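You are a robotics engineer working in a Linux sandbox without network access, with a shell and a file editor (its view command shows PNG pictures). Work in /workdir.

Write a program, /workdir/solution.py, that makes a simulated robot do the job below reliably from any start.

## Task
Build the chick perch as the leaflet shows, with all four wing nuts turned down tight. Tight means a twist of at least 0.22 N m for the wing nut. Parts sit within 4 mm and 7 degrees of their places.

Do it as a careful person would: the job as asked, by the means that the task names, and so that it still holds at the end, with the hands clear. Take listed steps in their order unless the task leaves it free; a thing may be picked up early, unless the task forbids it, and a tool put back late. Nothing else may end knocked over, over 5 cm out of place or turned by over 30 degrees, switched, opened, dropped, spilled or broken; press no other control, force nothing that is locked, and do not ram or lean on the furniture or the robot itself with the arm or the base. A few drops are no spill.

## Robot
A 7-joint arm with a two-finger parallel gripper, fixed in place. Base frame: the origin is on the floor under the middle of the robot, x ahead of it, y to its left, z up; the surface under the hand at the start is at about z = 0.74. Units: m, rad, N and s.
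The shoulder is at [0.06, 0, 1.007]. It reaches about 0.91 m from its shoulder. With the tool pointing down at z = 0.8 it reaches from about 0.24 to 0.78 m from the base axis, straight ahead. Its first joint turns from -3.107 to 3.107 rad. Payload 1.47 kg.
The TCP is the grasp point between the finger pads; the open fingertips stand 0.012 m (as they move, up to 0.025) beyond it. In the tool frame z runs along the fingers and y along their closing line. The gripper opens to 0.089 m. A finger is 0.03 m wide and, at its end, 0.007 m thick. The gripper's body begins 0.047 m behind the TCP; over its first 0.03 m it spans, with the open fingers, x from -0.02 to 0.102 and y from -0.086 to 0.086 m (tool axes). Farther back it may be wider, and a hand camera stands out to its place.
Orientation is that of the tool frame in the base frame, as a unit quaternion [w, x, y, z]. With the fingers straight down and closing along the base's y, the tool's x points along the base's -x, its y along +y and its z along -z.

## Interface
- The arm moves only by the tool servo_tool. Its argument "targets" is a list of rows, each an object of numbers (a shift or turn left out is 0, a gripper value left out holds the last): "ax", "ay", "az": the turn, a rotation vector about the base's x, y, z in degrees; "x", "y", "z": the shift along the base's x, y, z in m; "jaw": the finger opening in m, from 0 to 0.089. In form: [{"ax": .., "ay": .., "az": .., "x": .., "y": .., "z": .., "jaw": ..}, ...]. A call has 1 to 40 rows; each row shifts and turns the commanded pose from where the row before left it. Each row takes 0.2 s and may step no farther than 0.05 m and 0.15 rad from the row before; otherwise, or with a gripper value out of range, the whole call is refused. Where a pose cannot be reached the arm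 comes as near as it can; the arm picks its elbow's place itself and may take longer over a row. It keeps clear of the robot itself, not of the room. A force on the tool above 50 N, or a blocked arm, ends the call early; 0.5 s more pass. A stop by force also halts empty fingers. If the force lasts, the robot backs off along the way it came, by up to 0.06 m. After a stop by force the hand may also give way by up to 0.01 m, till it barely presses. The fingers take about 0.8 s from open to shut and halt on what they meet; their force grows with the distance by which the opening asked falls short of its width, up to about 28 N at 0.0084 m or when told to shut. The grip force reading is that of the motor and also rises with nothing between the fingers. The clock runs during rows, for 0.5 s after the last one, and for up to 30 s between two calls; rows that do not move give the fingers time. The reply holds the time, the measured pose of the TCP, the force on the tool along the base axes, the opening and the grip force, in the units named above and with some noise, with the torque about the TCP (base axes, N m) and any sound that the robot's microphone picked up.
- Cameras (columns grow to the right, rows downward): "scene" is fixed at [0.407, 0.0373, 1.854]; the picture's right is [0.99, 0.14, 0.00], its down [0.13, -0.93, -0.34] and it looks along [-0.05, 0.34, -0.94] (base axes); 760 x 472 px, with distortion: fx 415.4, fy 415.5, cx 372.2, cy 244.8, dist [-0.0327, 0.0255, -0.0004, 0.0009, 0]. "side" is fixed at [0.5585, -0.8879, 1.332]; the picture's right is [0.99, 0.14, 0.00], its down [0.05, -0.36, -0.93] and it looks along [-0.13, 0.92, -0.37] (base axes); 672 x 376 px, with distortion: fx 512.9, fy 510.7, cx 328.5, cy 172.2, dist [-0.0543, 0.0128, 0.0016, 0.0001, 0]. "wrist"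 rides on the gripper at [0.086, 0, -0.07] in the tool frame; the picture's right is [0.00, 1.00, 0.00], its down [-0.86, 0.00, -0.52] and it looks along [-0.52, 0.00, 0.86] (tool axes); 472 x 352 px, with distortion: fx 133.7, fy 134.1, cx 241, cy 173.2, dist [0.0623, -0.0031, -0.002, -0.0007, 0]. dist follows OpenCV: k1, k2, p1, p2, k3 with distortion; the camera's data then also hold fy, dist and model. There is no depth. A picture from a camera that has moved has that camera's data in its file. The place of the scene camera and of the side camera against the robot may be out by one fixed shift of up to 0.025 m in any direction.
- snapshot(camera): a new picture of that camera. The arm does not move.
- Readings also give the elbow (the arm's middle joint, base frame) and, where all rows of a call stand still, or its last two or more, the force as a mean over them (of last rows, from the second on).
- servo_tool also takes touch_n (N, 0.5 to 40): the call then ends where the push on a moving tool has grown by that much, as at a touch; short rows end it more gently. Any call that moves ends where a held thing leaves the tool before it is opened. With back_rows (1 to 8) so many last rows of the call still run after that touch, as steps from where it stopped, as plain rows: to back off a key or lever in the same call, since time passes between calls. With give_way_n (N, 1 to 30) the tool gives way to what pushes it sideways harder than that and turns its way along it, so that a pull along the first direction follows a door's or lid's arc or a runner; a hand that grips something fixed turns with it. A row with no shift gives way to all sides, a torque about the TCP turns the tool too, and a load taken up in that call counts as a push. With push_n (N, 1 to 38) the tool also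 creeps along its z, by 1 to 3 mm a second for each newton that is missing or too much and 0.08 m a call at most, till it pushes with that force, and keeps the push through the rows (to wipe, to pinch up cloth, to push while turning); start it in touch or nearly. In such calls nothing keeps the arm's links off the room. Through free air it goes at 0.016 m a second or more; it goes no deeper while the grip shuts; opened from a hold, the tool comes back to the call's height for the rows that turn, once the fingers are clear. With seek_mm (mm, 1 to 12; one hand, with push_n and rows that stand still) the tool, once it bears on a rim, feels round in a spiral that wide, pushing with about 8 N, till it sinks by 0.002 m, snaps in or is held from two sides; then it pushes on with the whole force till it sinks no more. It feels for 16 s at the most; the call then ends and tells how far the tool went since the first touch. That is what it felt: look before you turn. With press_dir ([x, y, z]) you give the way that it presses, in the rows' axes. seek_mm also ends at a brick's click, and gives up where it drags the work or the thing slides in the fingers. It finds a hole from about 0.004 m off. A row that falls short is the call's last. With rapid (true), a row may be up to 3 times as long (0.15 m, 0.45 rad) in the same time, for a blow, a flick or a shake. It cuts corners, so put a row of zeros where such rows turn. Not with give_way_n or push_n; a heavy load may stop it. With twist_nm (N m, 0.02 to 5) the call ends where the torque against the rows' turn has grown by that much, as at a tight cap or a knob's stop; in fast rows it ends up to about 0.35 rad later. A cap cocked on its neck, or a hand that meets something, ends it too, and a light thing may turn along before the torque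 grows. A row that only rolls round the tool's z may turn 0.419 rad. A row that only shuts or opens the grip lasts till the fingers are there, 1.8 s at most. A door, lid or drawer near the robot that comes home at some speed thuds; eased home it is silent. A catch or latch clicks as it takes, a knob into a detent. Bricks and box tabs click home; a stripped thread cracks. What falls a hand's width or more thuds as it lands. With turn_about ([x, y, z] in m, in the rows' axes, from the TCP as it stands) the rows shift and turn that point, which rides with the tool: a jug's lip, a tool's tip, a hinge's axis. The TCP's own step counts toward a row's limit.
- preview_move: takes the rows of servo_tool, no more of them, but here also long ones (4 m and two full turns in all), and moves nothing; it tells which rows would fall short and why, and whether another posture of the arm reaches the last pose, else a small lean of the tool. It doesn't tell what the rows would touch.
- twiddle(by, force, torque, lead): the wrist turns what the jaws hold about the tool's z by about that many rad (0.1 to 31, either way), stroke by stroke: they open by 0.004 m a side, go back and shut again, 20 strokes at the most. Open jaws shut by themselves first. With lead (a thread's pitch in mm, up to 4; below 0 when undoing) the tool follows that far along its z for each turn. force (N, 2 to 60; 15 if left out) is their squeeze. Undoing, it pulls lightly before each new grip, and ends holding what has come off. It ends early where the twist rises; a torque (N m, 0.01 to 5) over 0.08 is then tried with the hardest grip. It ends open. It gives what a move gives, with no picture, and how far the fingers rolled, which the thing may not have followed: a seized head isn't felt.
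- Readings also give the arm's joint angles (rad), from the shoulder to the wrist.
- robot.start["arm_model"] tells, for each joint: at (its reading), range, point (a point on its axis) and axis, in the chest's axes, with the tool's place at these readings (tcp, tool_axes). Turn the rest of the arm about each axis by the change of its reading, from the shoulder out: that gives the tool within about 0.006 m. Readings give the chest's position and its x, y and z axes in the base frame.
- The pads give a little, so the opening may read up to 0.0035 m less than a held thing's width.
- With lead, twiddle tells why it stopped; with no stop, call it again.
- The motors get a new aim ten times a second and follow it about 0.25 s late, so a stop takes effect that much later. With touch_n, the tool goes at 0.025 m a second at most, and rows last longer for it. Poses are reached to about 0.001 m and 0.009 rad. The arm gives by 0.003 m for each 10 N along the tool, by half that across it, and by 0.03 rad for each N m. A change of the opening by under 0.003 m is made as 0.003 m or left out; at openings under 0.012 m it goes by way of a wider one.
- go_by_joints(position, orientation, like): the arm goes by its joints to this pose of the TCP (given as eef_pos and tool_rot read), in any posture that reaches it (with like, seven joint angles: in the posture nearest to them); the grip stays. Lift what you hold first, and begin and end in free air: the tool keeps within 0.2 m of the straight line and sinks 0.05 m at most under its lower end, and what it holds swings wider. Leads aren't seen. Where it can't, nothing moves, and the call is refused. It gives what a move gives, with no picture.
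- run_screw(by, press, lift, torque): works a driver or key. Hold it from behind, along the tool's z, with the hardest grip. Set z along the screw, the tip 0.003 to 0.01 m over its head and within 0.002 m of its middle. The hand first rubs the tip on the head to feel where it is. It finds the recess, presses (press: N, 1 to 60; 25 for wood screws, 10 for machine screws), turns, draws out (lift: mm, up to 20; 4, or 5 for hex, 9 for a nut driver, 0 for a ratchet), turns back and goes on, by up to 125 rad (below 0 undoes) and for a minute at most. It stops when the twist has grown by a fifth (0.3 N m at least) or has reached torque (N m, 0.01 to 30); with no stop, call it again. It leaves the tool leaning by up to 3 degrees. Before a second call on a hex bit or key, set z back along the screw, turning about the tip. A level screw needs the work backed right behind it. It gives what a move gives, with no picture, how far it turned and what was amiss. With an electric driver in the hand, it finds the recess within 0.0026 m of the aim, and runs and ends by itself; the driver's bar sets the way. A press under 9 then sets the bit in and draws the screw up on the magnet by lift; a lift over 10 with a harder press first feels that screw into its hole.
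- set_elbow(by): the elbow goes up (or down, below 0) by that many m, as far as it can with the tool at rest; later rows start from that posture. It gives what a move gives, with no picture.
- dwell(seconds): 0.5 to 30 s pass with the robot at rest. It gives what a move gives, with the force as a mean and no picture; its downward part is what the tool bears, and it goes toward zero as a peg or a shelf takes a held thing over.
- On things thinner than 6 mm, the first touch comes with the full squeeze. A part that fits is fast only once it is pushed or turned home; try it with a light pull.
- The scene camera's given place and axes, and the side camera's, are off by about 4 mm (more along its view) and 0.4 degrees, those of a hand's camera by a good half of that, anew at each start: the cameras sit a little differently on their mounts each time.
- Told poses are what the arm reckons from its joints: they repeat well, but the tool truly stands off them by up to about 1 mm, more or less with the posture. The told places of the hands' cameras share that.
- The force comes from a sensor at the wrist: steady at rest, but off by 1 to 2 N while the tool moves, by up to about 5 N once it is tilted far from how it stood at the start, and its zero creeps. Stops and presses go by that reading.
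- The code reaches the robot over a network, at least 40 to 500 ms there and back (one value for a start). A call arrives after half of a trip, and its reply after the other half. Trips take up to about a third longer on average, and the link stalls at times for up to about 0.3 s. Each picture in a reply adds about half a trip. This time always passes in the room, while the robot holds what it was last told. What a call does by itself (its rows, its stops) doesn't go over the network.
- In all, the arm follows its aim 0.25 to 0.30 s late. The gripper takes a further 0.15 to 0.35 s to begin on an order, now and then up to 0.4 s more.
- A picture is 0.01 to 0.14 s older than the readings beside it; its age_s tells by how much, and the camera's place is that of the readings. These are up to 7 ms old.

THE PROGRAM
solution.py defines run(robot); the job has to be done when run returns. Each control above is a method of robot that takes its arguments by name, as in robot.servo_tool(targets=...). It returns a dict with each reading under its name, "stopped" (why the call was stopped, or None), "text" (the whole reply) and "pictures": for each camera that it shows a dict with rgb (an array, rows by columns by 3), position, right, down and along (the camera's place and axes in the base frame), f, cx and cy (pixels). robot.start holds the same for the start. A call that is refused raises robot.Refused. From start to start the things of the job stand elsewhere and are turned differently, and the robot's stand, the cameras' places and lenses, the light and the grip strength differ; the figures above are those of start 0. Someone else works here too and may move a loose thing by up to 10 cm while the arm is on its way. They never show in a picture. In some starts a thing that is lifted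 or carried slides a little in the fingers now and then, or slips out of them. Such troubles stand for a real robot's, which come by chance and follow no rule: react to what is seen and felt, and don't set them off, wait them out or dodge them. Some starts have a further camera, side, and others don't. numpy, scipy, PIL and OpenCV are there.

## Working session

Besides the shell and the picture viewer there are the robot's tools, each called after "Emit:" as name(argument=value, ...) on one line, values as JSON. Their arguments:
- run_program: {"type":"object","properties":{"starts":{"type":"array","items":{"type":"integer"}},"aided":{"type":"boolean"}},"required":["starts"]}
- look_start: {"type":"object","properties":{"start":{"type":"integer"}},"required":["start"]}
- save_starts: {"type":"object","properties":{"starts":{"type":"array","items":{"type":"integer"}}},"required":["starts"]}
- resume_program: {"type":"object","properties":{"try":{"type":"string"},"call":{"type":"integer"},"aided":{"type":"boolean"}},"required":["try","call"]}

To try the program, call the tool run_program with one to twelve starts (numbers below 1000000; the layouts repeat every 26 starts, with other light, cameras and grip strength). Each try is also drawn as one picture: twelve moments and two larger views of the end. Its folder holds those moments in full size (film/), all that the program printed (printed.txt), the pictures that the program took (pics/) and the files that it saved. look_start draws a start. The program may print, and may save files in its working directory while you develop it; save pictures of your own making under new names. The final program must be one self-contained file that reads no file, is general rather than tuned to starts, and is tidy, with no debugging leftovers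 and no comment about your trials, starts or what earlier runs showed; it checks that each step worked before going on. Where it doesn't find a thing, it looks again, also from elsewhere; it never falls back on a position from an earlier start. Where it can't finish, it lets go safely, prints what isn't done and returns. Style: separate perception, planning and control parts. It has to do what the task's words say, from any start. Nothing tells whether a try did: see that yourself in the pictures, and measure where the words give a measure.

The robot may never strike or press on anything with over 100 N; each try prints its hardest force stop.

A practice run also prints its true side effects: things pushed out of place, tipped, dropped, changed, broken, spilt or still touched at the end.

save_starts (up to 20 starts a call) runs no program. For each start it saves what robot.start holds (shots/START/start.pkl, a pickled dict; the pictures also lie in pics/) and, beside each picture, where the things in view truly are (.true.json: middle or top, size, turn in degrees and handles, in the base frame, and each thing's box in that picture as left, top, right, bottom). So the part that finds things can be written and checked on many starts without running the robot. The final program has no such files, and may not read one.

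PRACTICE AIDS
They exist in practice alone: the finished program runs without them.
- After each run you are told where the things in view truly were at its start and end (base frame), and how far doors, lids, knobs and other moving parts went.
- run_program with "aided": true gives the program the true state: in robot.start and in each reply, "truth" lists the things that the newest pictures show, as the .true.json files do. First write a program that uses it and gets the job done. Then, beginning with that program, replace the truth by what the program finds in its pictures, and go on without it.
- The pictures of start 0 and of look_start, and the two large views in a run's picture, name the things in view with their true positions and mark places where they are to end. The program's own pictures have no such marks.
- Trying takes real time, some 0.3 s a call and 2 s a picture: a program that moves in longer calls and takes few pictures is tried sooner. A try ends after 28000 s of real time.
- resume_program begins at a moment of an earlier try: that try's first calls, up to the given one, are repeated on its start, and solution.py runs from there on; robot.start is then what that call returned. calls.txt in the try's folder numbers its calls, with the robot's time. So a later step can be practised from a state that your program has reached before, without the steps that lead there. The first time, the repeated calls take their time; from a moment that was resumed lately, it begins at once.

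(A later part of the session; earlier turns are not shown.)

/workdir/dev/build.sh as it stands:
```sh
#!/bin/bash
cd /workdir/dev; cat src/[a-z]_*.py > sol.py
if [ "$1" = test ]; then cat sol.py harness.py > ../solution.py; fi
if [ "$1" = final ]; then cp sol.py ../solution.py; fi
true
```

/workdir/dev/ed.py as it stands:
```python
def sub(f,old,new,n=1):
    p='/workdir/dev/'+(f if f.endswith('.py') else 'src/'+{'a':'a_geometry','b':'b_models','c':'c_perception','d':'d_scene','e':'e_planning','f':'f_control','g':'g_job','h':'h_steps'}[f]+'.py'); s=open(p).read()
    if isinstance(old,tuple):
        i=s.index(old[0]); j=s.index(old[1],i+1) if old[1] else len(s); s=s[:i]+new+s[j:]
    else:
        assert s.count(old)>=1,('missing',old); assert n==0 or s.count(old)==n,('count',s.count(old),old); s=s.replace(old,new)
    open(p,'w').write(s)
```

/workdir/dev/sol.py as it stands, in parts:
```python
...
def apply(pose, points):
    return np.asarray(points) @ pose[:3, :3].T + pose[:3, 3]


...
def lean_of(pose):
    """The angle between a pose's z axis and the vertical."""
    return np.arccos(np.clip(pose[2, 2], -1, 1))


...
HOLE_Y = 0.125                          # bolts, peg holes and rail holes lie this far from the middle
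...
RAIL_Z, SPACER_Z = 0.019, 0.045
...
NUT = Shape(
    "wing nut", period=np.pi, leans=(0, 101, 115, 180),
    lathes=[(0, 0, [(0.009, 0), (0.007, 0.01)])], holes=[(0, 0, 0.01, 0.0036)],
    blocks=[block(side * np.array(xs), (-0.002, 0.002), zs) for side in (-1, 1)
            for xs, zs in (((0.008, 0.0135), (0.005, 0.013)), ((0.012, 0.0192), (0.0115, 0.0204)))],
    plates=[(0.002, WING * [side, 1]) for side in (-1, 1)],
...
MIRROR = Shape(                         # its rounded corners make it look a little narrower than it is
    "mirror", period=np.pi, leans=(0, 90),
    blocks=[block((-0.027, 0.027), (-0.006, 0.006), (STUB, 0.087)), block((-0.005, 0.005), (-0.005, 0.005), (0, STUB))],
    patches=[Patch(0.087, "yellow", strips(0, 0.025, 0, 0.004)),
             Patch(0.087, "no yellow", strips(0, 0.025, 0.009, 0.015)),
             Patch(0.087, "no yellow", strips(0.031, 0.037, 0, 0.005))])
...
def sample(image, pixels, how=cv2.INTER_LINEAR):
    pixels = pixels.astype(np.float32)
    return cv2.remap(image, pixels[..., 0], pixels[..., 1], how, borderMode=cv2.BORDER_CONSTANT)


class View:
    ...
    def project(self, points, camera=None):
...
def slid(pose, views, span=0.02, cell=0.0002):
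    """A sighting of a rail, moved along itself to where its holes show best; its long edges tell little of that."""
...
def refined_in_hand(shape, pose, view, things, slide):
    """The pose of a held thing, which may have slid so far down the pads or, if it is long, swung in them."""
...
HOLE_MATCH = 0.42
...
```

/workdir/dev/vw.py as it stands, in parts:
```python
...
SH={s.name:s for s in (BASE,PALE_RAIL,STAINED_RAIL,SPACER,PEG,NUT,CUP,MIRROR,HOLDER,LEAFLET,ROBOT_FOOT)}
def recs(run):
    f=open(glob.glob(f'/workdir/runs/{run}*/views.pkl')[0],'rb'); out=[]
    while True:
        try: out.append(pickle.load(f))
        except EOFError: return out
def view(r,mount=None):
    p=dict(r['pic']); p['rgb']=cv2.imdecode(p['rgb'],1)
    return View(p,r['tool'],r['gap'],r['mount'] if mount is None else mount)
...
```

View /workdir/v/a.png

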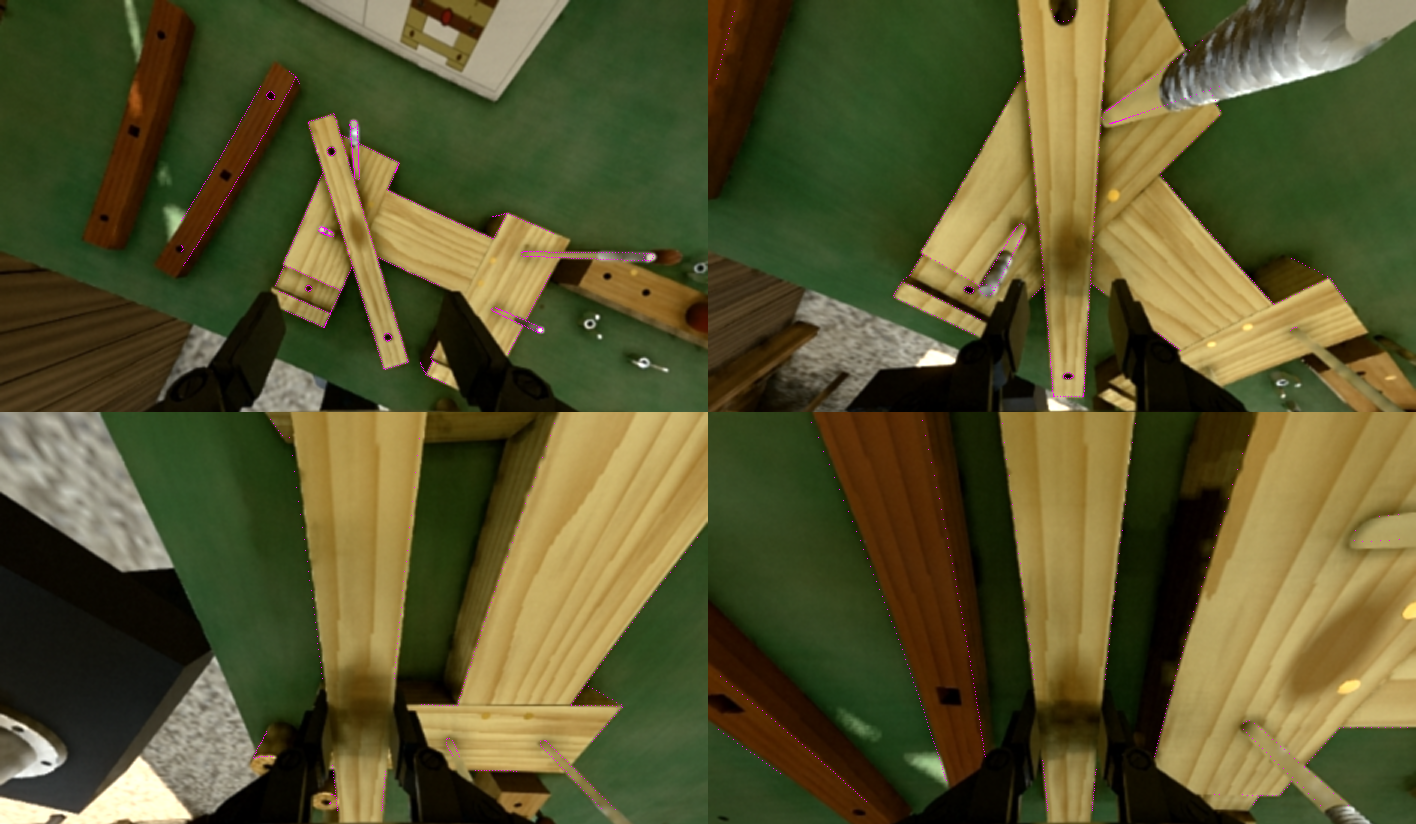

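```bash
cd /workdir/dev; cat > e1.py <<'E'
from ed import sub
sub('c', """def aligned(shape, pose, views, things):""", '''def lacks_hole(pose, view):
    """Whether a view shows the place of one of a rail's holes, but no hole there."""
    ends = np.array([[[hole + along, 0, RAIL_Z] for along in (-0.008, 0.008)] for hole in (-HOLE_Y, HOLE_Y)])
    in_sight = sample(view.free, view.project(apply(pose, ends)), cv2.INTER_NEAREST).all(1).any()
    return in_sight and slid(pose, [view], 0.002).score < HOLE_MATCH


def aligned(shape, pose, views, things):''')
sub('c', """SHINY = (NUT, MIRROR) """, """HOLE_MATCH = 0.42                       # the least score of a hole that is there
SHINY = (NUT, MIRROR) """)
sub('h', "HOLE_MATCH = 0.42\n", "")
sub('h', "slid(self.held.pose, views[-1:], 0.002).score < HOLE_MATCH", "lacks_hole(self.held.pose, views[-1])")
E
python3 e1.py; ./build.sh; OMP_NUM_THREADS=1 python3 - <<'E'
from vw import *
import os,collections
out=collections.Counter(); low=[]
for d in sorted(glob.glob('/workdir/runs/04[0-6]_*')):
    n=os.path.basename(d)
    if not os.path.exists(d+'/views.pkl'): continue
    for i,r in enumerate(recs(n)):
        if r['held'] and 'rail' in r['held'][0]:
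            v=view(r); sh=SH[r['held'][0]]; p=refined_in_hand(sh,r['tool']@r['held'][1],v,[],0.003)
            if lean_of(p)>0.3: continue
            s=slid(p,[v],0.002).score; l=lacks_hole(p,v); out[(round(float(r['held'][1][0,3]),2),bool(l))]+=1
            if s<0.6: low.append((n,i,round(float(s),2),bool(l)))
print(out); print(low)
E
```

```text
Counter({(-0.03, False): 188, (-0.0, False): 8, (-0.03, True): 2, (0.05, True): 2, (0.12, True): 2, (-0.01, False): 1, (-0.12, True): 1, (0.05, False): 1})
[('044_start261', 48, 0.07, True), ('045_start262', 130, 0.3, True), ('045_start262', 131, 0.3, True), ('045_start266', 189, 0.19, True), ('045_start268', 125, 0.0, False), ('045_start268', 558, 0.43, False), ('045_start283', 115, 0.16, True), ('045_start283', 125, 0.1, True), ('046_start261', 117, 0.0, False), ('046_start261', 132, 0.24, False), ('046_start262', 130, 0.0, False), ('046_start262', 131, 0.0, False), ('046_start263', 125, 0.0, False), ('046_start265', 104, 0.0, False), ('046_start268', 215, 0.32, True), ('046_start269', 48, 0.54, False)]
```

```bash
cd /workdir/runs; for d in 04[0-6]_*; do echo -n "$d "; grep -m1 "spot wing nut" $d/log.txt | cut -c19-; done | awk '{n=gsub(/,/,","); if(n<3) print; t++} END{print t}'; cd ../dev; ./build.sh test; tail -5 ../solution.py
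```

```text
040_start1039 [0.1, 0.1, 0.09]
046_start269 [0.19, 0.15, 0.11]
40
def run(robot):
    t0 = _time.process_time()
    try: _run(_Proxy(robot))
    except Exception: L(_tb.format_exc()); print(_tb.format_exc()[-700:])
    print('cpu %.0f s, views %d, calls %d' % (_time.process_time() - t0, _S['n'], _S['calls']))
```

Emit:
run_program(starts=[390,391,392,393,394,395,396,397], aided=true)

```text
start 390: the program ran to its end; ended at 2021 s after 871 calls; force stops 0; side effects: none; picture: runs/047_start390/film.png
truly, at the start (base frame, m): pale rail middle [0.161, 0.561, 0.749], turned 41.0 degrees; stained rail middle [0.104, 0.603, 0.749], turned 42.0 degrees; stained rail middle [0.052, 0.699, 0.749], turned 42.0 degrees; round spacer middle [0.64, 0.353, 0.762], turned -178.0 degrees; round spacer middle [0.514, -0.016, 0.762], turned -54.0 degrees; round spacer middle [0.703, 0.064, 0.762], turned -164.0 degrees; round spacer middle [0.253, 0.224, 0.762], turned 76.0 degrees; round spacer middle [0.586, 0.162, 0.762], turned 90.0 degrees; round spacer middle [0.475, 0.137, 0.762], turned 125.0 degrees; wooden peg middle [0.519, 0.324, 0.765], turned 5.0 degrees; wooden peg middle [0.608, 0.061, 0.767], turned -56.0 degrees; treat cup middle [0.647, 0.223, 0.784], turned -45.0 degrees; small mirror middle [0.7, 0.17, 0.806], turned 45.0 degrees; wing nut middle [0.415, 0.187, 0.75], turned -114.0 degrees; wing nut middle [0.661, 0.126, 0.75], turned -28.0 degrees; wing nut middle [0.39, 0.123, 0.75], turned -88.0 degrees
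truly, at the end (base frame, m): pale rail middle [0.269, 0.34, 0.779], turned 135.0 degrees; stained rail middle [0.329, 0.4, 0.832], turned 135.0 degrees; stained rail middle [0.388, 0.46, 0.877], turned -45.0 degrees; round spacer middle [0.301, 0.548, 0.8], turned -145.0 degrees; round spacer middle [0.418, 0.312, 0.8], turned -38.0 degrees; round spacer middle [0.301, 0.549, 0.845], turned -104.0 degrees; round spacer middle [0.477, 0.372, 0.845], turned 76.0 degrees; round spacer middle [0.478, 0.372, 0.8], turned 85.0 degrees; round spacer middle [0.241, 0.489, 0.8], turned -177.0 degrees; wooden peg middle [0.357, 0.251, 0.779], turned 30.0 degrees; wooden peg middle [0.181, 0.428, 0.779], turned 17.0 degrees; treat cup middle [0.329, 0.4, 0.846], turned 45.0 degrees; small mirror middle [0.388, 0.46, 0.913], turned -45.0 degrees; wing nut middle [0.241, 0.488, 0.852], turned -168.0 degrees; wing nut middle [0.477, 0.371, 0.897], turned 166.0 degrees; wing nut middle [0.417, 0.311, 0.852], turned 7.0 degrees
The chick perch is built.
cpu 227 s, views 264, calls 871

start 391: the program ran to its end; ended at 1500 s after 652 calls; force stops 0; side effects: none; picture: runs/047_start391/film.png
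truly, at the start (base frame, m): pale rail middle [0.523, 0.379, 0.749], turned -5.0 degrees; stained rail middle [0.466, 0.452, 0.749], turned -2.0 degrees; stained rail middle [0.466, 0.592, 0.749], turned -168.0 degrees; round spacer middle [0.37, -0.092, 0.762], turned 99.0 degrees; round spacer middle [0.69, -0.259, 0.762], turned -168.0 degrees; round spacer middle [0.335, -0.308, 0.762], turned 122.0 degrees; round spacer middle [0.457, -0.224, 0.762], turned -41.0 degrees; round spacer middle [0.666, -0.335, 0.762], turned -70.0 degrees; round spacer middle [0.67, -0.179, 0.762], turned -126.0 degrees; wooden peg middle [0.533, -0.123, 0.77], turned -156.0 degrees; wooden peg middle [0.374, -0.219, 0.767], turned 104.0 degrees; treat cup middle [0.565, -0.2, 0.784], turned -90.0 degrees; small mirror middle [0.565, -0.275, 0.806], turned 0.0 degrees; wing nut middle [0.465, -0.099, 0.75], turned 95.0 degrees; wing nut middle [0.631, -0.265, 0.75], turned 91.0 degrees; wing nut middle [0.29, 0.043, 0.75], turned -53.0 degrees
truly, at the end (base frame, m): pale rail middle [0.379, 0.151, 0.779], turned 90.0 degrees; stained rail middle [0.463, 0.151, 0.832], turned 90.0 degrees; stained rail middle [0.548, 0.151, 0.877], turned 90.0 degrees; round spacer middle [0.464, 0.026, 0.8], turned 143.0 degrees; round spacer middle [0.549, 0.025, 0.845], turned -153.0 degrees; round spacer middle [0.464, 0.275, 0.8], turned -148.0 degrees; round spacer middle [0.549, 0.276, 0.845], turned 46.0 degrees; round spacer middle [0.549, 0.026, 0.8], turned -46.0 degrees; round spacer middle [0.548, 0.274, 0.8], turned -73.0 degrees; wooden peg middle [0.379, 0.025, 0.779], turned -155.0 degrees; wooden peg middle [0.378, 0.275, 0.779], turned 177.0 degrees; treat cup middle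 [0.464, 0.152, 0.846], turned 0.0 degrees; small mirror middle [0.549, 0.151, 0.913], turned -90.0 degrees; wing nut middle [0.463, 0.275, 0.852], turned -25.0 degrees; wing nut middle [0.548, 0.025, 0.897], turned -54.0 degrees; wing nut middle [0.463, 0.025, 0.852], turned 119.0 degrees
#250 spacer is no longer where it was
#348 stained rail slipped out of fingers
The chick perch is built.
cpu 104 s, views 163, calls 652

start 392: the program ran to its end; ended at 1248 s after 528 calls; force stops 0; side effects: none; picture: runs/047_start392/film.png
truly, at the start (base frame, m): pale rail middle [0.154, 0.6, 0.749], turned 46.0 degrees; stained rail middle [0.092, 0.653, 0.749], turned 37.0 degrees; stained rail middle [0.005, 0.741, 0.749], turned -133.0 degrees; round spacer middle [0.504, 0.098, 0.762], turned -56.0 degrees; round spacer middle [0.697, 0.083, 0.762], turned 48.0 degrees; round spacer middle [0.36, 0.191, 0.762], turned 48.0 degrees; round spacer middle [0.434, 0.114, 0.762], turned -122.0 degrees; round spacer middle [0.277, 0.201, 0.762], turned -34.0 degrees; round spacer middle [0.515, -0.003, 0.762], turned 143.0 degrees; wooden peg middle [0.707, 0.139, 0.767], turned -46.0 degrees; wooden peg middle [0.585, 0.348, 0.767], turned -29.0 degrees; treat cup middle [0.612, 0.258, 0.784], turned -45.0 degrees; small mirror middle [0.665, 0.205, 0.806], turned 45.0 degrees; wing nut middle [0.596, 0.056, 0.75], turned -107.0 degrees; wing nut middle [0.563, 0.191, 0.75], turned -32.0 degrees; wing nut middle [0.515, 0.267, 0.75], turned 78.0 degrees
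truly, at the end (base frame, m): pale rail middle [0.233, 0.374, 0.779], turned 135.0 degrees; stained rail middle [0.293, 0.434, 0.832], turned 135.0 degrees; stained rail middle [0.353, 0.495, 0.877], turned 135.0 degrees; round spacer middle [0.442, 0.406, 0.845], turned -28.0 degrees; round spacer middle [0.266, 0.583, 0.845], turned 121.0 degrees; round spacer middle [0.381, 0.346, 0.8], turned 91.0 degrees; round spacer middle [0.266, 0.583, 0.8], turned -54.0 degrees; round spacer middle [0.206, 0.524, 0.8], turned -4.0 degrees; round spacer middle [0.442, 0.406, 0.8], turned -178.0 degrees; wooden peg middle [0.321, 0.286, 0.779], turned -16.0 degrees; wooden peg middle [0.145, 0.463, 0.779], turned 0.0 degrees; treat cup middle [0.293, 0.435, 0.846], turned 45.0 degrees; small mirror middle [0.353, 0.494, 0.913], turned -45.0 degrees; wing nut middle [0.442, 0.405, 0.897], turned -9.0 degrees; wing nut middle [0.266, 0.583, 0.897], turned -166.0 degrees; wing nut middle [0.205, 0.523, 0.852], turned -163.0 degrees
The chick perch is built.
cpu 59 s, views 128, calls 528

start 393: the program ran to its end; ended at 1544 s after 718 calls; force stops 0; side effects: none; picture: runs/047_start393/film.png
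truly, at the start (base frame, m): pale rail middle [0.076, 0.606, 0.749], turned 39.0 degrees; stained rail middle [0.034, 0.705, 0.749], turned 45.0 degrees; stained rail middle [-0.068, 0.759, 0.749], turned 47.0 degrees; round spacer middle [0.425, 0.121, 0.762], turned -102.0 degrees; round spacer middle [0.316, 0.225, 0.762], turned -70.0 degrees; round spacer middle [0.753, 0.302, 0.762], turned 103.0 degrees; round spacer middle [0.443, 0.546, 0.762], turned -75.0 degrees; round spacer middle [0.541, 0.116, 0.762], turned 31.0 degrees; round spacer middle [0.649, 0.155, 0.762], turned -71.0 degrees; wooden peg middle [0.332, 0.634, 0.767], turned 6.0 degrees; wooden peg middle [0.562, 0.19, 0.767], turned 160.0 degrees; treat cup middle [0.576, 0.293, 0.784], turned -45.0 degrees; small mirror middle [0.629, 0.24, 0.806], turned 45.0 degrees; wing nut middle [0.481, 0.598, 0.75], turned -170.0 degrees; wing nut middle [0.585, 0.393, 0.75], turned -179.0 degrees; wing nut middle [0.678, 0.264, 0.75], turned -138.0 degrees
truly, at the end (base frame, m): pale rail middle [0.199, 0.411, 0.779], turned 135.0 degrees; stained rail middle [0.258, 0.471, 0.832], turned -45.0 degrees; stained rail middle [0.318, 0.531, 0.877], turned 135.0 degrees; round spacer middle [0.23, 0.62, 0.8], turned -30.0 degrees; round spacer middle [0.17, 0.56, 0.8], turned -40.0 degrees; round spacer middle [0.23, 0.62, 0.845], turned 26.0 degrees; round spacer middle [0.347, 0.383, 0.8], turned -60.0 degrees; round spacer middle [0.407, 0.443, 0.8], turned 57.0 degrees; round spacer middle [0.408, 0.443, 0.845], turned -28.0 degrees; wooden peg middle [0.111, 0.499, 0.779], turned -120.0 degrees; wooden peg middle [0.287, 0.323, 0.779], turned -150.0 degrees; treat cup middle [0.258,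 0.471, 0.846], turned 45.0 degrees; small mirror middle [0.318, 0.532, 0.913], turned -45.0 degrees; wing nut middle [0.407, 0.443, 0.897], turned -1.0 degrees; wing nut middle [0.347, 0.383, 0.852], turned -1.0 degrees; wing nut middle [0.17, 0.559, 0.852], turned -151.0 degrees
#300 spacer slipped out of fingers
#472 wing nut slipped out of fingers
#506 wing nut slipped out of fingers
The chick perch is built.
cpu 97 s, views 166, calls 718

start 394: the program ran to its end; ended at 1270 s after 536 calls; force stops 0; side effects: none; picture: runs/047_start394/film.png
truly, at the start (base frame, m): pale rail middle [0.497, 0.333, 0.749], turned -5.0 degrees; stained rail middle [0.489, 0.433, 0.749], turned -6.0 degrees; stained rail middle [0.512, 0.57, 0.749], turned -159.0 degrees; round spacer middle [0.344, -0.082, 0.762], turned 173.0 degrees; round spacer middle [0.557, -0.149, 0.762], turned -94.0 degrees; round spacer middle [0.405, -0.215, 0.762], turned 51.0 degrees; round spacer middle [0.337, 0.126, 0.762], turned 108.0 degrees; round spacer middle [0.819, -0.253, 0.762], turned -88.0 degrees; round spacer middle [0.435, -0.105, 0.762], turned 177.0 degrees; wooden peg middle [0.466, -0.291, 0.767], turned -1.0 degrees; wooden peg middle [0.679, 0.079, 0.767], turned -67.0 degrees; treat cup middle [0.615, -0.25, 0.784], turned -90.0 degrees; small mirror middle [0.615, -0.325, 0.806], turned 0.0 degrees; wing nut middle [0.491, -0.178, 0.75], turned -61.0 degrees; wing nut middle [0.401, -0.321, 0.75], turned 142.0 degrees; wing nut middle [0.683, -0.285, 0.75], turned 25.0 degrees
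truly, at the end (base frame, m): pale rail middle [0.43, 0.099, 0.779], turned 90.0 degrees; stained rail middle [0.515, 0.099, 0.832], turned 90.0 degrees; stained rail middle [0.599, 0.099, 0.877], turned 90.0 degrees; round spacer middle [0.6, -0.026, 0.8], turned -163.0 degrees; round spacer middle [0.6, 0.224, 0.8], turned -36.0 degrees; round spacer middle [0.515, -0.027, 0.8], turned 50.0 degrees; round spacer middle [0.515, 0.224, 0.8], turned 106.0 degrees; round spacer middle [0.6, 0.224, 0.845], turned -43.0 degrees; round spacer middle [0.6, -0.027, 0.845], turned -123.0 degrees; wooden peg middle [0.43, -0.026, 0.779], turned 28.0 degrees; wooden peg middle [0.43, 0.224, 0.779], turned -36.0 degrees; treat cup middle [0.514, 0.099, 0.846], turned 0.0 degrees; small mirror middle [0.6, 0.099, 0.913], turned -90.0 degrees; wing nut middle [0.514, 0.224, 0.852], turned 131.0 degrees; wing nut middle [0.514, -0.026, 0.852], turned -61.0 degrees; wing nut middle [0.599, -0.026, 0.897], turned 119.0 degrees
The chick perch is built.
cpu 60 s, views 128, calls 536

start 395: the program ran to its end; ended at 1349 s after 551 calls; force stops 0; side effects: none; picture: runs/047_start395/film.png
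truly, at the start (base frame, m): pale rail middle [0.435, 0.384, 0.749], turned -6.0 degrees; stained rail middle [0.46, 0.453, 0.749], turned 0.0 degrees; stained rail middle [0.46, 0.553, 0.749], turned 10.0 degrees; round spacer middle [0.415, -0.07, 0.762], turned 95.0 degrees; round spacer middle [0.409, -0.233, 0.762], turned -117.0 degrees; round spacer middle [0.655, -0.29, 0.762], turned -17.0 degrees; round spacer middle [0.665, -0.001, 0.762], turned 154.0 degrees; round spacer middle [0.294, -0.251, 0.762], turned 98.0 degrees; round spacer middle [0.429, -0.305, 0.762], turned -125.0 degrees; wooden peg middle [0.672, -0.159, 0.767], turned 111.0 degrees; wooden peg middle [0.519, -0.108, 0.767], turned -167.0 degrees; treat cup middle [0.565, -0.2, 0.784], turned -90.0 degrees; small mirror middle [0.565, -0.275, 0.806], turned 0.0 degrees; wing nut middle [0.587, -0.352, 0.75], turned -15.0 degrees; wing nut middle [0.277, 0.101, 0.75], turned 23.0 degrees; wing nut middle [0.328, -0.062, 0.75], turned -10.0 degrees
truly, at the end (base frame, m): pale rail middle [0.38, 0.15, 0.779], turned 90.0 degrees; stained rail middle [0.551, 0.149, 0.877], turned 90.0 degrees; stained rail middle [0.466, 0.15, 0.832], turned 90.0 degrees; round spacer middle [0.466, 0.025, 0.8], turned 140.0 degrees; round spacer middle [0.467, 0.275, 0.8], turned -57.0 degrees; round spacer middle [0.551, 0.025, 0.845], turned 13.0 degrees; round spacer middle [0.551, 0.025, 0.8], turned 157.0 degrees; round spacer middle [0.551, 0.275, 0.8], turned 167.0 degrees; round spacer middle [0.552, 0.275, 0.845], turned -50.0 degrees; wooden peg middle [0.38, 0.025, 0.779], turned 128.0 degrees; wooden peg middle [0.381, 0.275, 0.779], turned -130.0 degrees; treat cup middle [0.466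, 0.15, 0.846], turned 0.0 degrees; small mirror middle [0.551, 0.149, 0.913], turned -90.0 degrees; wing nut middle [0.55, 0.025, 0.897], turned 122.0 degrees; wing nut middle [0.465, 0.025, 0.852], turned 127.0 degrees; wing nut middle [0.466, 0.275, 0.852], turned 146.0 degrees
The chick perch is built.
cpu 62 s, views 129, calls 551

start 396: the program ran to its end; ended at 1437 s after 574 calls; force stops 0; side effects: none; picture: runs/047_start396/film.png
truly, at the start (base frame, m): pale rail middle [0.483, 0.321, 0.749], turned -1.0 degrees; stained rail middle [0.514, 0.416, 0.749], turned -11.0 degrees; stained rail middle [0.519, 0.553, 0.749], turned -162.0 degrees; round spacer middle [0.422, -0.404, 0.762], turned 169.0 degrees; round spacer middle [0.291, 0.105, 0.762], turned 85.0 degrees; round spacer middle [0.32, -0.287, 0.762], turned 117.0 degrees; round spacer middle [0.343, -0.357, 0.762], turned 168.0 degrees; round spacer middle [0.714, 0.076, 0.762], turned -170.0 degrees; round spacer middle [0.353, -0.133, 0.762], turned -33.0 degrees; wooden peg middle [0.62, -0.087, 0.767], turned -138.0 degrees; wooden peg middle [0.546, -0.423, 0.767], turned -111.0 degrees; treat cup middle [0.565, -0.25, 0.784], turned -90.0 degrees; small mirror middle [0.565, -0.325, 0.806], turned 0.0 degrees; wing nut middle [0.367, -0.198, 0.75], turned -112.0 degrees; wing nut middle [0.436, -0.267, 0.75], turned 24.0 degrees; wing nut middle [0.291, -0.039, 0.75], turned 130.0 degrees
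truly, at the end (base frame, m): pale rail middle [0.38, 0.101, 0.779], turned 90.0 degrees; stained rail middle [0.464, 0.101, 0.832], turned 90.0 degrees; stained rail middle [0.549, 0.101, 0.877], turned 90.0 degrees; round spacer middle [0.55, 0.225, 0.8], turned -113.0 degrees; round spacer middle [0.463, -0.023, 0.8], turned 23.0 degrees; round spacer middle [0.549, -0.024, 0.8], turned 165.0 degrees; round spacer middle [0.549, -0.024, 0.845], turned -147.0 degrees; round spacer middle [0.55, 0.226, 0.845], turned -160.0 degrees; round spacer middle [0.465, 0.226, 0.8], turned 26.0 degrees; wooden peg middle [0.38, 0.226, 0.779], turned -88.0 degrees; wooden peg middle [0.379, -0.024, 0.779], turned -62.0 degrees; treat cup middle [0.463, 0.101, 0.846], turned 0.0 degrees; small mirror middle [0.549, 0.101, 0.913], turned -90.0 degrees; wing nut middle [0.55, 0.226, 0.897], turned 144.0 degrees; wing nut middle [0.548, -0.024, 0.897], turned 118.0 degrees; wing nut middle [0.465, 0.226, 0.852], turned -27.0 degrees
#475 wing nut slipped out of fingers
The chick perch is built.
cpu 79 s, views 144, calls 574

start 397: the program ran to its end; ended at 1417 s after 629 calls; force stops 0; side effects: none; picture: runs/047_start397/film.png
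truly, at the start (base frame, m): pale rail middle [0.419, 0.439, 0.749], turned -1.0 degrees; stained rail middle [0.446, 0.51, 0.749], turned -3.0 degrees; stained rail middle [0.491, 0.583, 0.749], turned -179.0 degrees; round spacer middle [0.417, -0.012, 0.762], turned -172.0 degrees; round spacer middle [0.335, -0.163, 0.762], turned 15.0 degrees; round spacer middle [0.36, -0.093, 0.762], turned 147.0 degrees; round spacer middle [0.521, -0.01, 0.762], turned -30.0 degrees; round spacer middle [0.692, 0.146, 0.762], turned -14.0 degrees; round spacer middle [0.302, 0.089, 0.762], turned -107.0 degrees; wooden peg middle [0.788, -0.128, 0.767], turned -32.0 degrees; wooden peg middle [0.371, -0.301, 0.767], turned -175.0 degrees; treat cup middle [0.565, -0.15, 0.784], turned -90.0 degrees; small mirror middle [0.565, -0.225, 0.806], turned 0.0 degrees; wing nut middle [0.498, -0.176, 0.75], turned -77.0 degrees; wing nut middle [0.634, -0.145, 0.75], turned 14.0 degrees; wing nut middle [0.649, 0.086, 0.75], turned 163.0 degrees
truly, at the end (base frame, m): pale rail middle [0.38, 0.199, 0.779], turned 90.0 degrees; stained rail middle [0.466, 0.199, 0.832], turned 90.0 degrees; stained rail middle [0.551, 0.198, 0.877], turned 90.0 degrees; round spacer middle [0.465, 0.324, 0.8], turned -82.0 degrees; round spacer middle [0.551, 0.074, 0.8], turned 60.0 degrees; round spacer middle [0.549, 0.324, 0.8], turned -163.0 degrees; round spacer middle [0.55, 0.075, 0.845], turned 30.0 degrees; round spacer middle [0.55, 0.324, 0.845], turned 121.0 degrees; round spacer middle [0.466, 0.074, 0.8], turned -92.0 degrees; wooden peg middle [0.38, 0.324, 0.779], turned 27.0 degrees; wooden peg middle [0.38, 0.074, 0.779], turned -119.0 degrees; treat cup middle [0.465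, 0.199, 0.846], turned 0.0 degrees; small mirror middle [0.551, 0.199, 0.913], turned -90.0 degrees; wing nut middle [0.55, 0.324, 0.897], turned 154.0 degrees; wing nut middle [0.465, 0.324, 0.852], turned 164.0 degrees; wing nut middle [0.465, 0.074, 0.852], turned -45.0 degrees
The chick perch is built.
cpu 63 s, views 129, calls 629
```

Emit:
run_program(starts=[398,399,400,401,402,403,404,405], aided=true)

```text
start 398: the program ran to its end; ended at 1265 s after 568 calls; force stops 0; side effects: none; picture: runs/048_start398/film.png
truly, at the start (base frame, m): pale rail middle [0.212, 0.531, 0.749], turned 49.0 degrees; stained rail middle [0.118, 0.583, 0.749], turned 55.0 degrees; stained rail middle [0.018, 0.651, 0.749], turned 41.0 degrees; round spacer middle [0.653, 0.094, 0.762], turned -97.0 degrees; round spacer middle [0.651, 0.435, 0.762], turned 118.0 degrees; round spacer middle [0.841, 0.239, 0.762], turned 19.0 degrees; round spacer middle [0.641, -0.074, 0.762], turned -88.0 degrees; round spacer middle [0.484, 0.042, 0.762], turned -134.0 degrees; round spacer middle [0.496, 0.127, 0.762], turned -25.0 degrees; wooden peg middle [0.554, 0.095, 0.767], turned 169.0 degrees; wooden peg middle [0.618, 0.194, 0.767], turned -12.0 degrees; treat cup middle [0.682, 0.187, 0.784], turned -45.0 degrees; small mirror middle [0.735, 0.134, 0.806], turned 45.0 degrees; wing nut middle [0.577, 0.426, 0.75], turned -118.0 degrees; wing nut middle [0.283, 0.217, 0.75], turned -20.0 degrees; wing nut middle [0.721, 0.038, 0.75], turned 176.0 degrees
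truly, at the end (base frame, m): pale rail middle [0.304, 0.303, 0.779], turned 135.0 degrees; stained rail middle [0.364, 0.364, 0.832], turned 135.0 degrees; stained rail middle [0.424, 0.424, 0.877], turned 135.0 degrees; round spacer middle [0.276, 0.453, 0.8], turned -22.0 degrees; round spacer middle [0.513, 0.335, 0.845], turned 117.0 degrees; round spacer middle [0.336, 0.513, 0.845], turned 64.0 degrees; round spacer middle [0.453, 0.275, 0.8], turned -47.0 degrees; round spacer middle [0.336, 0.513, 0.8], turned -79.0 degrees; round spacer middle [0.513, 0.335, 0.8], turned -17.0 degrees; wooden peg middle [0.392, 0.215, 0.779], turned 177.0 degrees; wooden peg middle [0.215, 0.392, 0.779], turned -164.0 degrees; treat cup middle [0.363, 0.364, 0.846], turned 45.0 degrees; small mirror middle [0.424, 0.423, 0.913], turned -45.0 degrees; wing nut middle [0.275, 0.452, 0.852], turned 10.0 degrees; wing nut middle [0.512, 0.335, 0.897], turned 160.0 degrees; wing nut middle [0.452, 0.275, 0.852], turned -19.0 degrees
#217 spacer slipped out of fingers
The chick perch is built.
cpu 78 s, views 139, calls 568

start 399: the program ran to its end; ended at 1187 s after 544 calls; force stops 0; side effects: none; picture: runs/048_start399/film.png
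truly, at the start (base frame, m): pale rail middle [0.485, 0.439, 0.749], turned -5.0 degrees; stained rail middle [0.51, 0.503, 0.749], turned 0.0 degrees; stained rail middle [0.488, 0.639, 0.749], turned 5.0 degrees; round spacer middle [0.327, -0.005, 0.762], turned -79.0 degrees; round spacer middle [0.453, -0.29, 0.762], turned -86.0 degrees; round spacer middle [0.491, -0.113, 0.762], turned 120.0 degrees; round spacer middle [0.573, -0.351, 0.762], turned -164.0 degrees; round spacer middle [0.401, -0.155, 0.762], turned -26.0 degrees; round spacer middle [0.471, -0.016, 0.762], turned -146.0 degrees; wooden peg middle [0.583, -0.294, 0.767], turned -141.0 degrees; wooden peg middle [0.679, 0.005, 0.767], turned 65.0 degrees; treat cup middle [0.615, -0.15, 0.784], turned -90.0 degrees; small mirror middle [0.615, -0.225, 0.806], turned 0.0 degrees; wing nut middle [0.375, -0.244, 0.75], turned 142.0 degrees; wing nut middle [0.677, 0.091, 0.75], turned -56.0 degrees; wing nut middle [0.722, -0.218, 0.75], turned 144.0 degrees
truly, at the end (base frame, m): pale rail middle [0.425, 0.197, 0.779], turned 90.0 degrees; stained rail middle [0.509, 0.199, 0.832], turned 90.0 degrees; stained rail middle [0.595, 0.199, 0.877], turned -90.0 degrees; round spacer middle [0.593, 0.324, 0.8], turned -42.0 degrees; round spacer middle [0.593, 0.324, 0.845], turned -26.0 degrees; round spacer middle [0.595, 0.074, 0.8], turned 150.0 degrees; round spacer middle [0.509, 0.323, 0.8], turned -104.0 degrees; round spacer middle [0.595, 0.074, 0.845], turned 20.0 degrees; round spacer middle [0.51, 0.074, 0.8], turned -115.0 degrees; wooden peg middle [0.424, 0.323, 0.779], turned -36.0 degrees; wooden peg middle [0.426, 0.073, 0.779], turned 76.0 degrees; treat cup middle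 [0.509, 0.2, 0.846], turned 0.0 degrees; small mirror middle [0.594, 0.199, 0.913], turned -90.0 degrees; wing nut middle [0.51, 0.073, 0.852], turned -27.0 degrees; wing nut middle [0.594, 0.323, 0.897], turned 163.0 degrees; wing nut middle [0.509, 0.323, 0.852], turned -14.0 degrees
The chick perch is built.
cpu 59 s, views 126, calls 544

start 400: the program ran to its end; ended at 1910 s after 736 calls; force stops 0; side effects: none; picture: runs/048_start400/film.png
truly, at the start (base frame, m): pale rail middle [0.227, 0.554, 0.749], turned 43.0 degrees; stained rail middle [0.131, 0.56, 0.749], turned 47.0 degrees; stained rail middle [0.026, 0.649, 0.749], turned -118.0 degrees; round spacer middle [0.623, 0.122, 0.762], turned 164.0 degrees; round spacer middle [0.438, 0.136, 0.762], turned -100.0 degrees; round spacer middle [0.577, 0.059, 0.762], turned -146.0 degrees; round spacer middle [0.575, -0.077, 0.762], turned -41.0 degrees; round spacer middle [0.646, 0.008, 0.762], turned -128.0 degrees; round spacer middle [0.741, 0.371, 0.762], turned 92.0 degrees; wooden peg middle [0.515, 0.178, 0.767], turned -76.0 degrees; wooden peg middle [0.556, 0.221, 0.767], turned -37.0 degrees; treat cup middle [0.682, 0.187, 0.784], turned -45.0 degrees; small mirror middle [0.735, 0.134, 0.806], turned 45.0 degrees; wing nut middle [0.592, 0.35, 0.75], turned -39.0 degrees; wing nut middle [0.462, 0.061, 0.75], turned -151.0 degrees; wing nut middle [0.798, 0.134, 0.75], turned 96.0 degrees
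truly, at the end (base frame, m): pale rail middle [0.305, 0.304, 0.779], turned 135.0 degrees; stained rail middle [0.425, 0.425, 0.877], turned 135.0 degrees; stained rail middle [0.365, 0.365, 0.832], turned -45.0 degrees; round spacer middle [0.513, 0.337, 0.845], turned 164.0 degrees; round spacer middle [0.337, 0.513, 0.8], turned -52.0 degrees; round spacer middle [0.453, 0.276, 0.8], turned -130.0 degrees; round spacer middle [0.277, 0.453, 0.8], turned 56.0 degrees; round spacer middle [0.513, 0.337, 0.8], turned -70.0 degrees; round spacer middle [0.337, 0.513, 0.845], turned 122.0 degrees; wooden peg middle [0.216, 0.392, 0.779], turned -7.0 degrees; wooden peg middle [0.393, 0.216, 0.779], turned -54.0 degrees; treat cup middle [0.365, 0.365, 0.846], turned 45.0 degrees; small mirror middle [0.425, 0.425, 0.913], turned -45.0 degrees; wing nut middle [0.276, 0.453, 0.852], turned -3.0 degrees; wing nut middle [0.453, 0.276, 0.852], turned -18.0 degrees; wing nut middle [0.513, 0.336, 0.897], turned 159.0 degrees
#114 peg slipped out of fingers
#202 spacer slipped out of fingers
#450 wing nut slipped out of fingers
#579 wing nut slipped out of fingers
#621 wing nut slipped out of fingers
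#646 wing nut slipped out of fingers
The chick perch is built.
cpu 126 s, views 183, calls 736

start 401: the program ran to its end; ended at 1586 s after 636 calls; force stops 0; side effects: none; picture: runs/048_start401/film.png
truly, at the start (base frame, m): pale rail middle [0.114, 0.635, 0.749], turned -133.0 degrees; stained rail middle [0.057, 0.721, 0.749], turned 45.0 degrees; stained rail middle [0.006, 0.764, 0.749], turned 48.0 degrees; round spacer middle [0.226, 0.333, 0.762], turned -77.0 degrees; round spacer middle [0.723, 0.189, 0.762], turned 73.0 degrees; round spacer middle [0.45, 0.131, 0.762], turned 24.0 degrees; round spacer middle [0.476, 0.315, 0.762], turned -164.0 degrees; round spacer middle [0.651, 0.45, 0.762], turned 50.0 degrees; round spacer middle [0.348, 0.26, 0.762], turned 58.0 degrees; wooden peg middle [0.48, 0.395, 0.767], turned 5.0 degrees; wooden peg middle [0.705, 0.39, 0.767], turned -21.0 degrees; treat cup middle [0.612, 0.329, 0.784], turned -45.0 degrees; small mirror middle [0.665, 0.276, 0.806], turned 45.0 degrees; wing nut middle [0.617, 0.395, 0.75], turned 144.0 degrees; wing nut middle [0.377, 0.184, 0.75], turned -64.0 degrees; wing nut middle [0.711, 0.264, 0.75], turned -151.0 degrees
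truly, at the end (base frame, m): pale rail middle [0.234, 0.445, 0.779], turned -44.0 degrees; stained rail middle [0.292, 0.506, 0.832], turned -44.0 degrees; stained rail middle [0.351, 0.567, 0.877], turned -44.0 degrees; round spacer middle [0.263, 0.654, 0.8], turned -56.0 degrees; round spacer middle [0.442, 0.479, 0.8], turned 103.0 degrees; round spacer middle [0.383, 0.418, 0.8], turned 85.0 degrees; round spacer middle [0.204, 0.594, 0.8], turned -128.0 degrees; round spacer middle [0.263, 0.655, 0.845], turned 92.0 degrees; round spacer middle [0.442, 0.479, 0.845], turned 43.0 degrees; wooden peg middle [0.323, 0.358, 0.779], turned 36.0 degrees; wooden peg middle [0.144, 0.532, 0.779], turned 24.0 degrees; treat cup middle [0.293, 0.506, 0.846], turned 46.0 degrees; small mirror middle [0.352, 0.567, 0.913], turned -44.0 degrees; wing nut middle [0.203, 0.593, 0.852], turned -166.0 degrees; wing nut middle [0.382, 0.418, 0.852], turned -4.0 degrees; wing nut middle [0.263, 0.654, 0.897], turned 17.0 degrees
#216 spacer slipped out of fingers
#537 fingers did not close well on wing nut
The chick perch is built.
cpu 79 s, views 143, calls 636

start 402: the program ran to its end; ended at 1432 s after 665 calls; force stops 0; side effects: none; picture: runs/048_start402/film.png
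truly, at the start (base frame, m): pale rail middle [0.183, 0.601, 0.749], turned 44.0 degrees; stained rail middle [0.139, 0.645, 0.749], turned 47.0 degrees; stained rail middle [0.064, 0.713, 0.749], turned -137.0 degrees; round spacer middle [0.523, 0.259, 0.762], turned -145.0 degrees; round spacer middle [0.482, 0.16, 0.762], turned -117.0 degrees; round spacer middle [0.433, 0.204, 0.762], turned 66.0 degrees; round spacer middle [0.596, 0.149, 0.762], turned 120.0 degrees; round spacer middle [0.813, 0.19, 0.762], turned 14.0 degrees; round spacer middle [0.331, 0.226, 0.762], turned 104.0 degrees; wooden peg middle [0.611, 0.235, 0.767], turned -48.0 degrees; wooden peg middle [0.55, 0.489, 0.767], turned -104.0 degrees; treat cup middle [0.682, 0.258, 0.784], turned -45.0 degrees; small mirror middle [0.735, 0.205, 0.806], turned 45.0 degrees; wing nut middle [0.576, 0.302, 0.75], turned 97.0 degrees; wing nut middle [0.603, 0.026, 0.75], turned -62.0 degrees; wing nut middle [0.686, 0.499, 0.75], turned -117.0 degrees
truly, at the end (base frame, m): pale rail middle [0.306, 0.375, 0.779], turned 135.0 degrees; stained rail middle [0.367, 0.435, 0.832], turned 135.0 degrees; stained rail middle [0.426, 0.496, 0.877], turned 135.0 degrees; round spacer middle [0.337, 0.583, 0.8], turned -109.0 degrees; round spacer middle [0.278, 0.523, 0.8], turned -58.0 degrees; round spacer middle [0.515, 0.408, 0.845], turned 111.0 degrees; round spacer middle [0.514, 0.407, 0.8], turned 150.0 degrees; round spacer middle [0.337, 0.584, 0.845], turned -2.0 degrees; round spacer middle [0.455, 0.347, 0.8], turned 74.0 degrees; wooden peg middle [0.217, 0.463, 0.779], turned -1.0 degrees; wooden peg middle [0.395, 0.287, 0.779], turned -105.0 degrees; treat cup middle [0.367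, 0.435, 0.846], turned 45.0 degrees; small mirror middle [0.426, 0.496, 0.913], turned -44.0 degrees; wing nut middle [0.277, 0.523, 0.852], turned 6.0 degrees; wing nut middle [0.454, 0.347, 0.852], turned 168.0 degrees; wing nut middle [0.337, 0.584, 0.897], turned 5.0 degrees
#171 spacer is no longer where it was
#481 wing nut slipped out of fingers
#522 wing nut slipped out of fingers
The chick perch is built.
cpu 92 s, views 161, calls 665

start 403: the program ran to its end; ended at 1204 s after 540 calls; force stops 0; side effects: none; picture: runs/048_start403/film.png
truly, at the start (base frame, m): pale rail middle [0.547, 0.284, 0.749], turned -5.0 degrees; stained rail middle [0.51, 0.353, 0.749], turned 0.0 degrees; stained rail middle [0.506, 0.522, 0.749], turned -153.0 degrees; round spacer middle [0.425, -0.368, 0.762], turned 148.0 degrees; round spacer middle [0.321, -0.341, 0.762], turned 154.0 degrees; round spacer middle [0.813, -0.207, 0.762], turned -75.0 degrees; round spacer middle [0.435, -0.295, 0.762], turned -112.0 degrees; round spacer middle [0.336, 0.133, 0.762], turned -98.0 degrees; round spacer middle [0.471, -0.166, 0.762], turned -141.0 degrees; wooden peg middle [0.647, -0.188, 0.77], turned -117.0 degrees; wooden peg middle [0.694, 0.088, 0.767], turned 71.0 degrees; treat cup middle [0.615, -0.3, 0.784], turned -90.0 degrees; small mirror middle [0.615, -0.375, 0.806], turned 0.0 degrees; wing nut middle [0.34, -0.131, 0.75], turned 171.0 degrees; wing nut middle [0.524, -0.186, 0.75], turned -95.0 degrees; wing nut middle [0.696, -0.13, 0.75], turned -67.0 degrees
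truly, at the end (base frame, m): pale rail middle [0.428, 0.05, 0.779], turned 90.0 degrees; stained rail middle [0.597, 0.051, 0.877], turned 90.0 degrees; stained rail middle [0.513, 0.05, 0.832], turned -90.0 degrees; round spacer middle [0.597, -0.074, 0.8], turned -177.0 degrees; round spacer middle [0.598, -0.075, 0.845], turned -160.0 degrees; round spacer middle [0.598, 0.175, 0.845], turned -45.0 degrees; round spacer middle [0.513, -0.075, 0.8], turned -97.0 degrees; round spacer middle [0.598, 0.176, 0.8], turned -118.0 degrees; round spacer middle [0.513, 0.176, 0.8], turned -96.0 degrees; wooden peg middle [0.428, -0.075, 0.779], turned -113.0 degrees; wooden peg middle [0.428, 0.175, 0.779], turned 90.0 degrees; treat cup middle [0.512, 0.051, 0.846], turned 0.0 degrees; small mirror middle [0.597, 0.05, 0.913], turned -90.0 degrees; wing nut middle [0.513, -0.075, 0.852], turned -56.0 degrees; wing nut middle [0.598, -0.075, 0.897], turned 117.0 degrees; wing nut middle [0.512, 0.175, 0.852], turned 146.0 degrees
The chick perch is built.
cpu 70 s, views 133, calls 540

start 404: the program ran to its end; ended at 1338 s after 557 calls; force stops 0; side effects: none; picture: runs/048_start404/film.png
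truly, at the start (base frame, m): pale rail middle [0.142, 0.602, 0.749], turned 49.0 degrees; stained rail middle [0.071, 0.651, 0.749], turned 45.0 degrees; stained rail middle [-0.009, 0.703, 0.749], turned -122.0 degrees; round spacer middle [0.683, 0.464, 0.762], turned 153.0 degrees; round spacer middle [0.573, 0.585, 0.762], turned 26.0 degrees; round spacer middle [0.538, 0.113, 0.762], turned -157.0 degrees; round spacer middle [0.176, 0.307, 0.762], turned 101.0 degrees; round spacer middle [0.347, 0.19, 0.762], turned -164.0 degrees; round spacer middle [0.745, 0.335, 0.762], turned 151.0 degrees; wooden peg middle [0.583, 0.183, 0.767], turned 137.0 degrees; wooden peg middle [0.488, 0.313, 0.767], turned -176.0 degrees; treat cup middle [0.612, 0.258, 0.784], turned -45.0 degrees; small mirror middle [0.665, 0.205, 0.806], turned 45.0 degrees; wing nut middle [0.381, 0.1, 0.75], turned -92.0 degrees; wing nut middle [0.397, 0.575, 0.75], turned 116.0 degrees; wing nut middle [0.461, 0.179, 0.75], turned 99.0 degrees
truly, at the end (base frame, m): pale rail middle [0.233, 0.374, 0.779], turned 135.0 degrees; stained rail middle [0.293, 0.434, 0.832], turned 135.0 degrees; stained rail middle [0.352, 0.494, 0.877], turned 135.0 degrees; round spacer middle [0.264, 0.582, 0.845], turned -162.0 degrees; round spacer middle [0.204, 0.522, 0.8], turned 58.0 degrees; round spacer middle [0.441, 0.405, 0.8], turned -121.0 degrees; round spacer middle [0.264, 0.582, 0.8], turned 97.0 degrees; round spacer middle [0.381, 0.346, 0.8], turned -149.0 degrees; round spacer middle [0.442, 0.406, 0.845], turned 166.0 degrees; wooden peg middle [0.321, 0.285, 0.779], turned 163.0 degrees; wooden peg middle [0.144, 0.462, 0.779], turned -151.0 degrees; treat cup middle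 [0.293, 0.434, 0.846], turned 45.0 degrees; small mirror middle [0.352, 0.494, 0.913], turned -45.0 degrees; wing nut middle [0.381, 0.345, 0.852], turned -6.0 degrees; wing nut middle [0.264, 0.582, 0.897], turned 14.0 degrees; wing nut middle [0.204, 0.521, 0.852], turned -162.0 degrees
#194 spacer is no longer where it was
The chick perch is built.
cpu 74 s, views 137, calls 557

start 405: the program ran to its end; ended at 1562 s after 699 calls; force stops 0; side effects: none; picture: runs/048_start405/film.png
truly, at the start (base frame, m): pale rail middle [0.166, 0.577, 0.749], turned 43.0 degrees; stained rail middle [0.096, 0.601, 0.749], turned 45.0 degrees; stained rail middle [0.069, 0.671, 0.749], turned 49.0 degrees; round spacer middle [0.292, 0.163, 0.762], turned 180.0 degrees; round spacer middle [0.506, 0.084, 0.762], turned -89.0 degrees; round spacer middle [0.649, 0.072, 0.762], turned -38.0 degrees; round spacer middle [0.563, 0.448, 0.762], turned 154.0 degrees; round spacer middle [0.729, 0.297, 0.762], turned 170.0 degrees; round spacer middle [0.559, 0.034, 0.762], turned 178.0 degrees; wooden peg middle [0.479, 0.177, 0.767], turned -59.0 degrees; wooden peg middle [0.58, 0.51, 0.767], turned 39.0 degrees; treat cup middle [0.647, 0.223, 0.784], turned -45.0 degrees; small mirror middle [0.7, 0.17, 0.806], turned 45.0 degrees; wing nut middle [0.516, -0.02, 0.75], turned 46.0 degrees; wing nut middle [0.534, 0.265, 0.75], turned 107.0 degrees; wing nut middle [0.42, 0.117, 0.75], turned 103.0 degrees
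truly, at the end (base frame, m): pale rail middle [0.268, 0.34, 0.779], turned 135.0 degrees; stained rail middle [0.387, 0.461, 0.877], turned 135.0 degrees; stained rail middle [0.328, 0.401, 0.832], turned 135.0 degrees; round spacer middle [0.238, 0.488, 0.8], turned -135.0 degrees; round spacer middle [0.417, 0.311, 0.8], turned -89.0 degrees; round spacer middle [0.477, 0.373, 0.845], turned 7.0 degrees; round spacer middle [0.476, 0.372, 0.8], turned 155.0 degrees; round spacer middle [0.299, 0.548, 0.845], turned -165.0 degrees; round spacer middle [0.299, 0.547, 0.8], turned -135.0 degrees; wooden peg middle [0.357, 0.251, 0.779], turned -46.0 degrees; wooden peg middle [0.179, 0.427, 0.779], turned 84.0 degrees; treat cup middle [0.328, 0.4, 0.846], turned 46.0 degrees; small mirror middle [0.387, 0.46, 0.913], turned 136.0 degrees; wing nut middle [0.239, 0.487, 0.852], turned -165.0 degrees; wing nut middle [0.299, 0.548, 0.897], turned 0.0 degrees; wing nut middle [0.476, 0.372, 0.897], turned 167.0 degrees
#147 peg slipped out of fingers
#489 wing nut slipped out of fingers
#627 mirror slipped out of fingers
The chick perch is built.
cpu 99 s, views 165, calls 699
```

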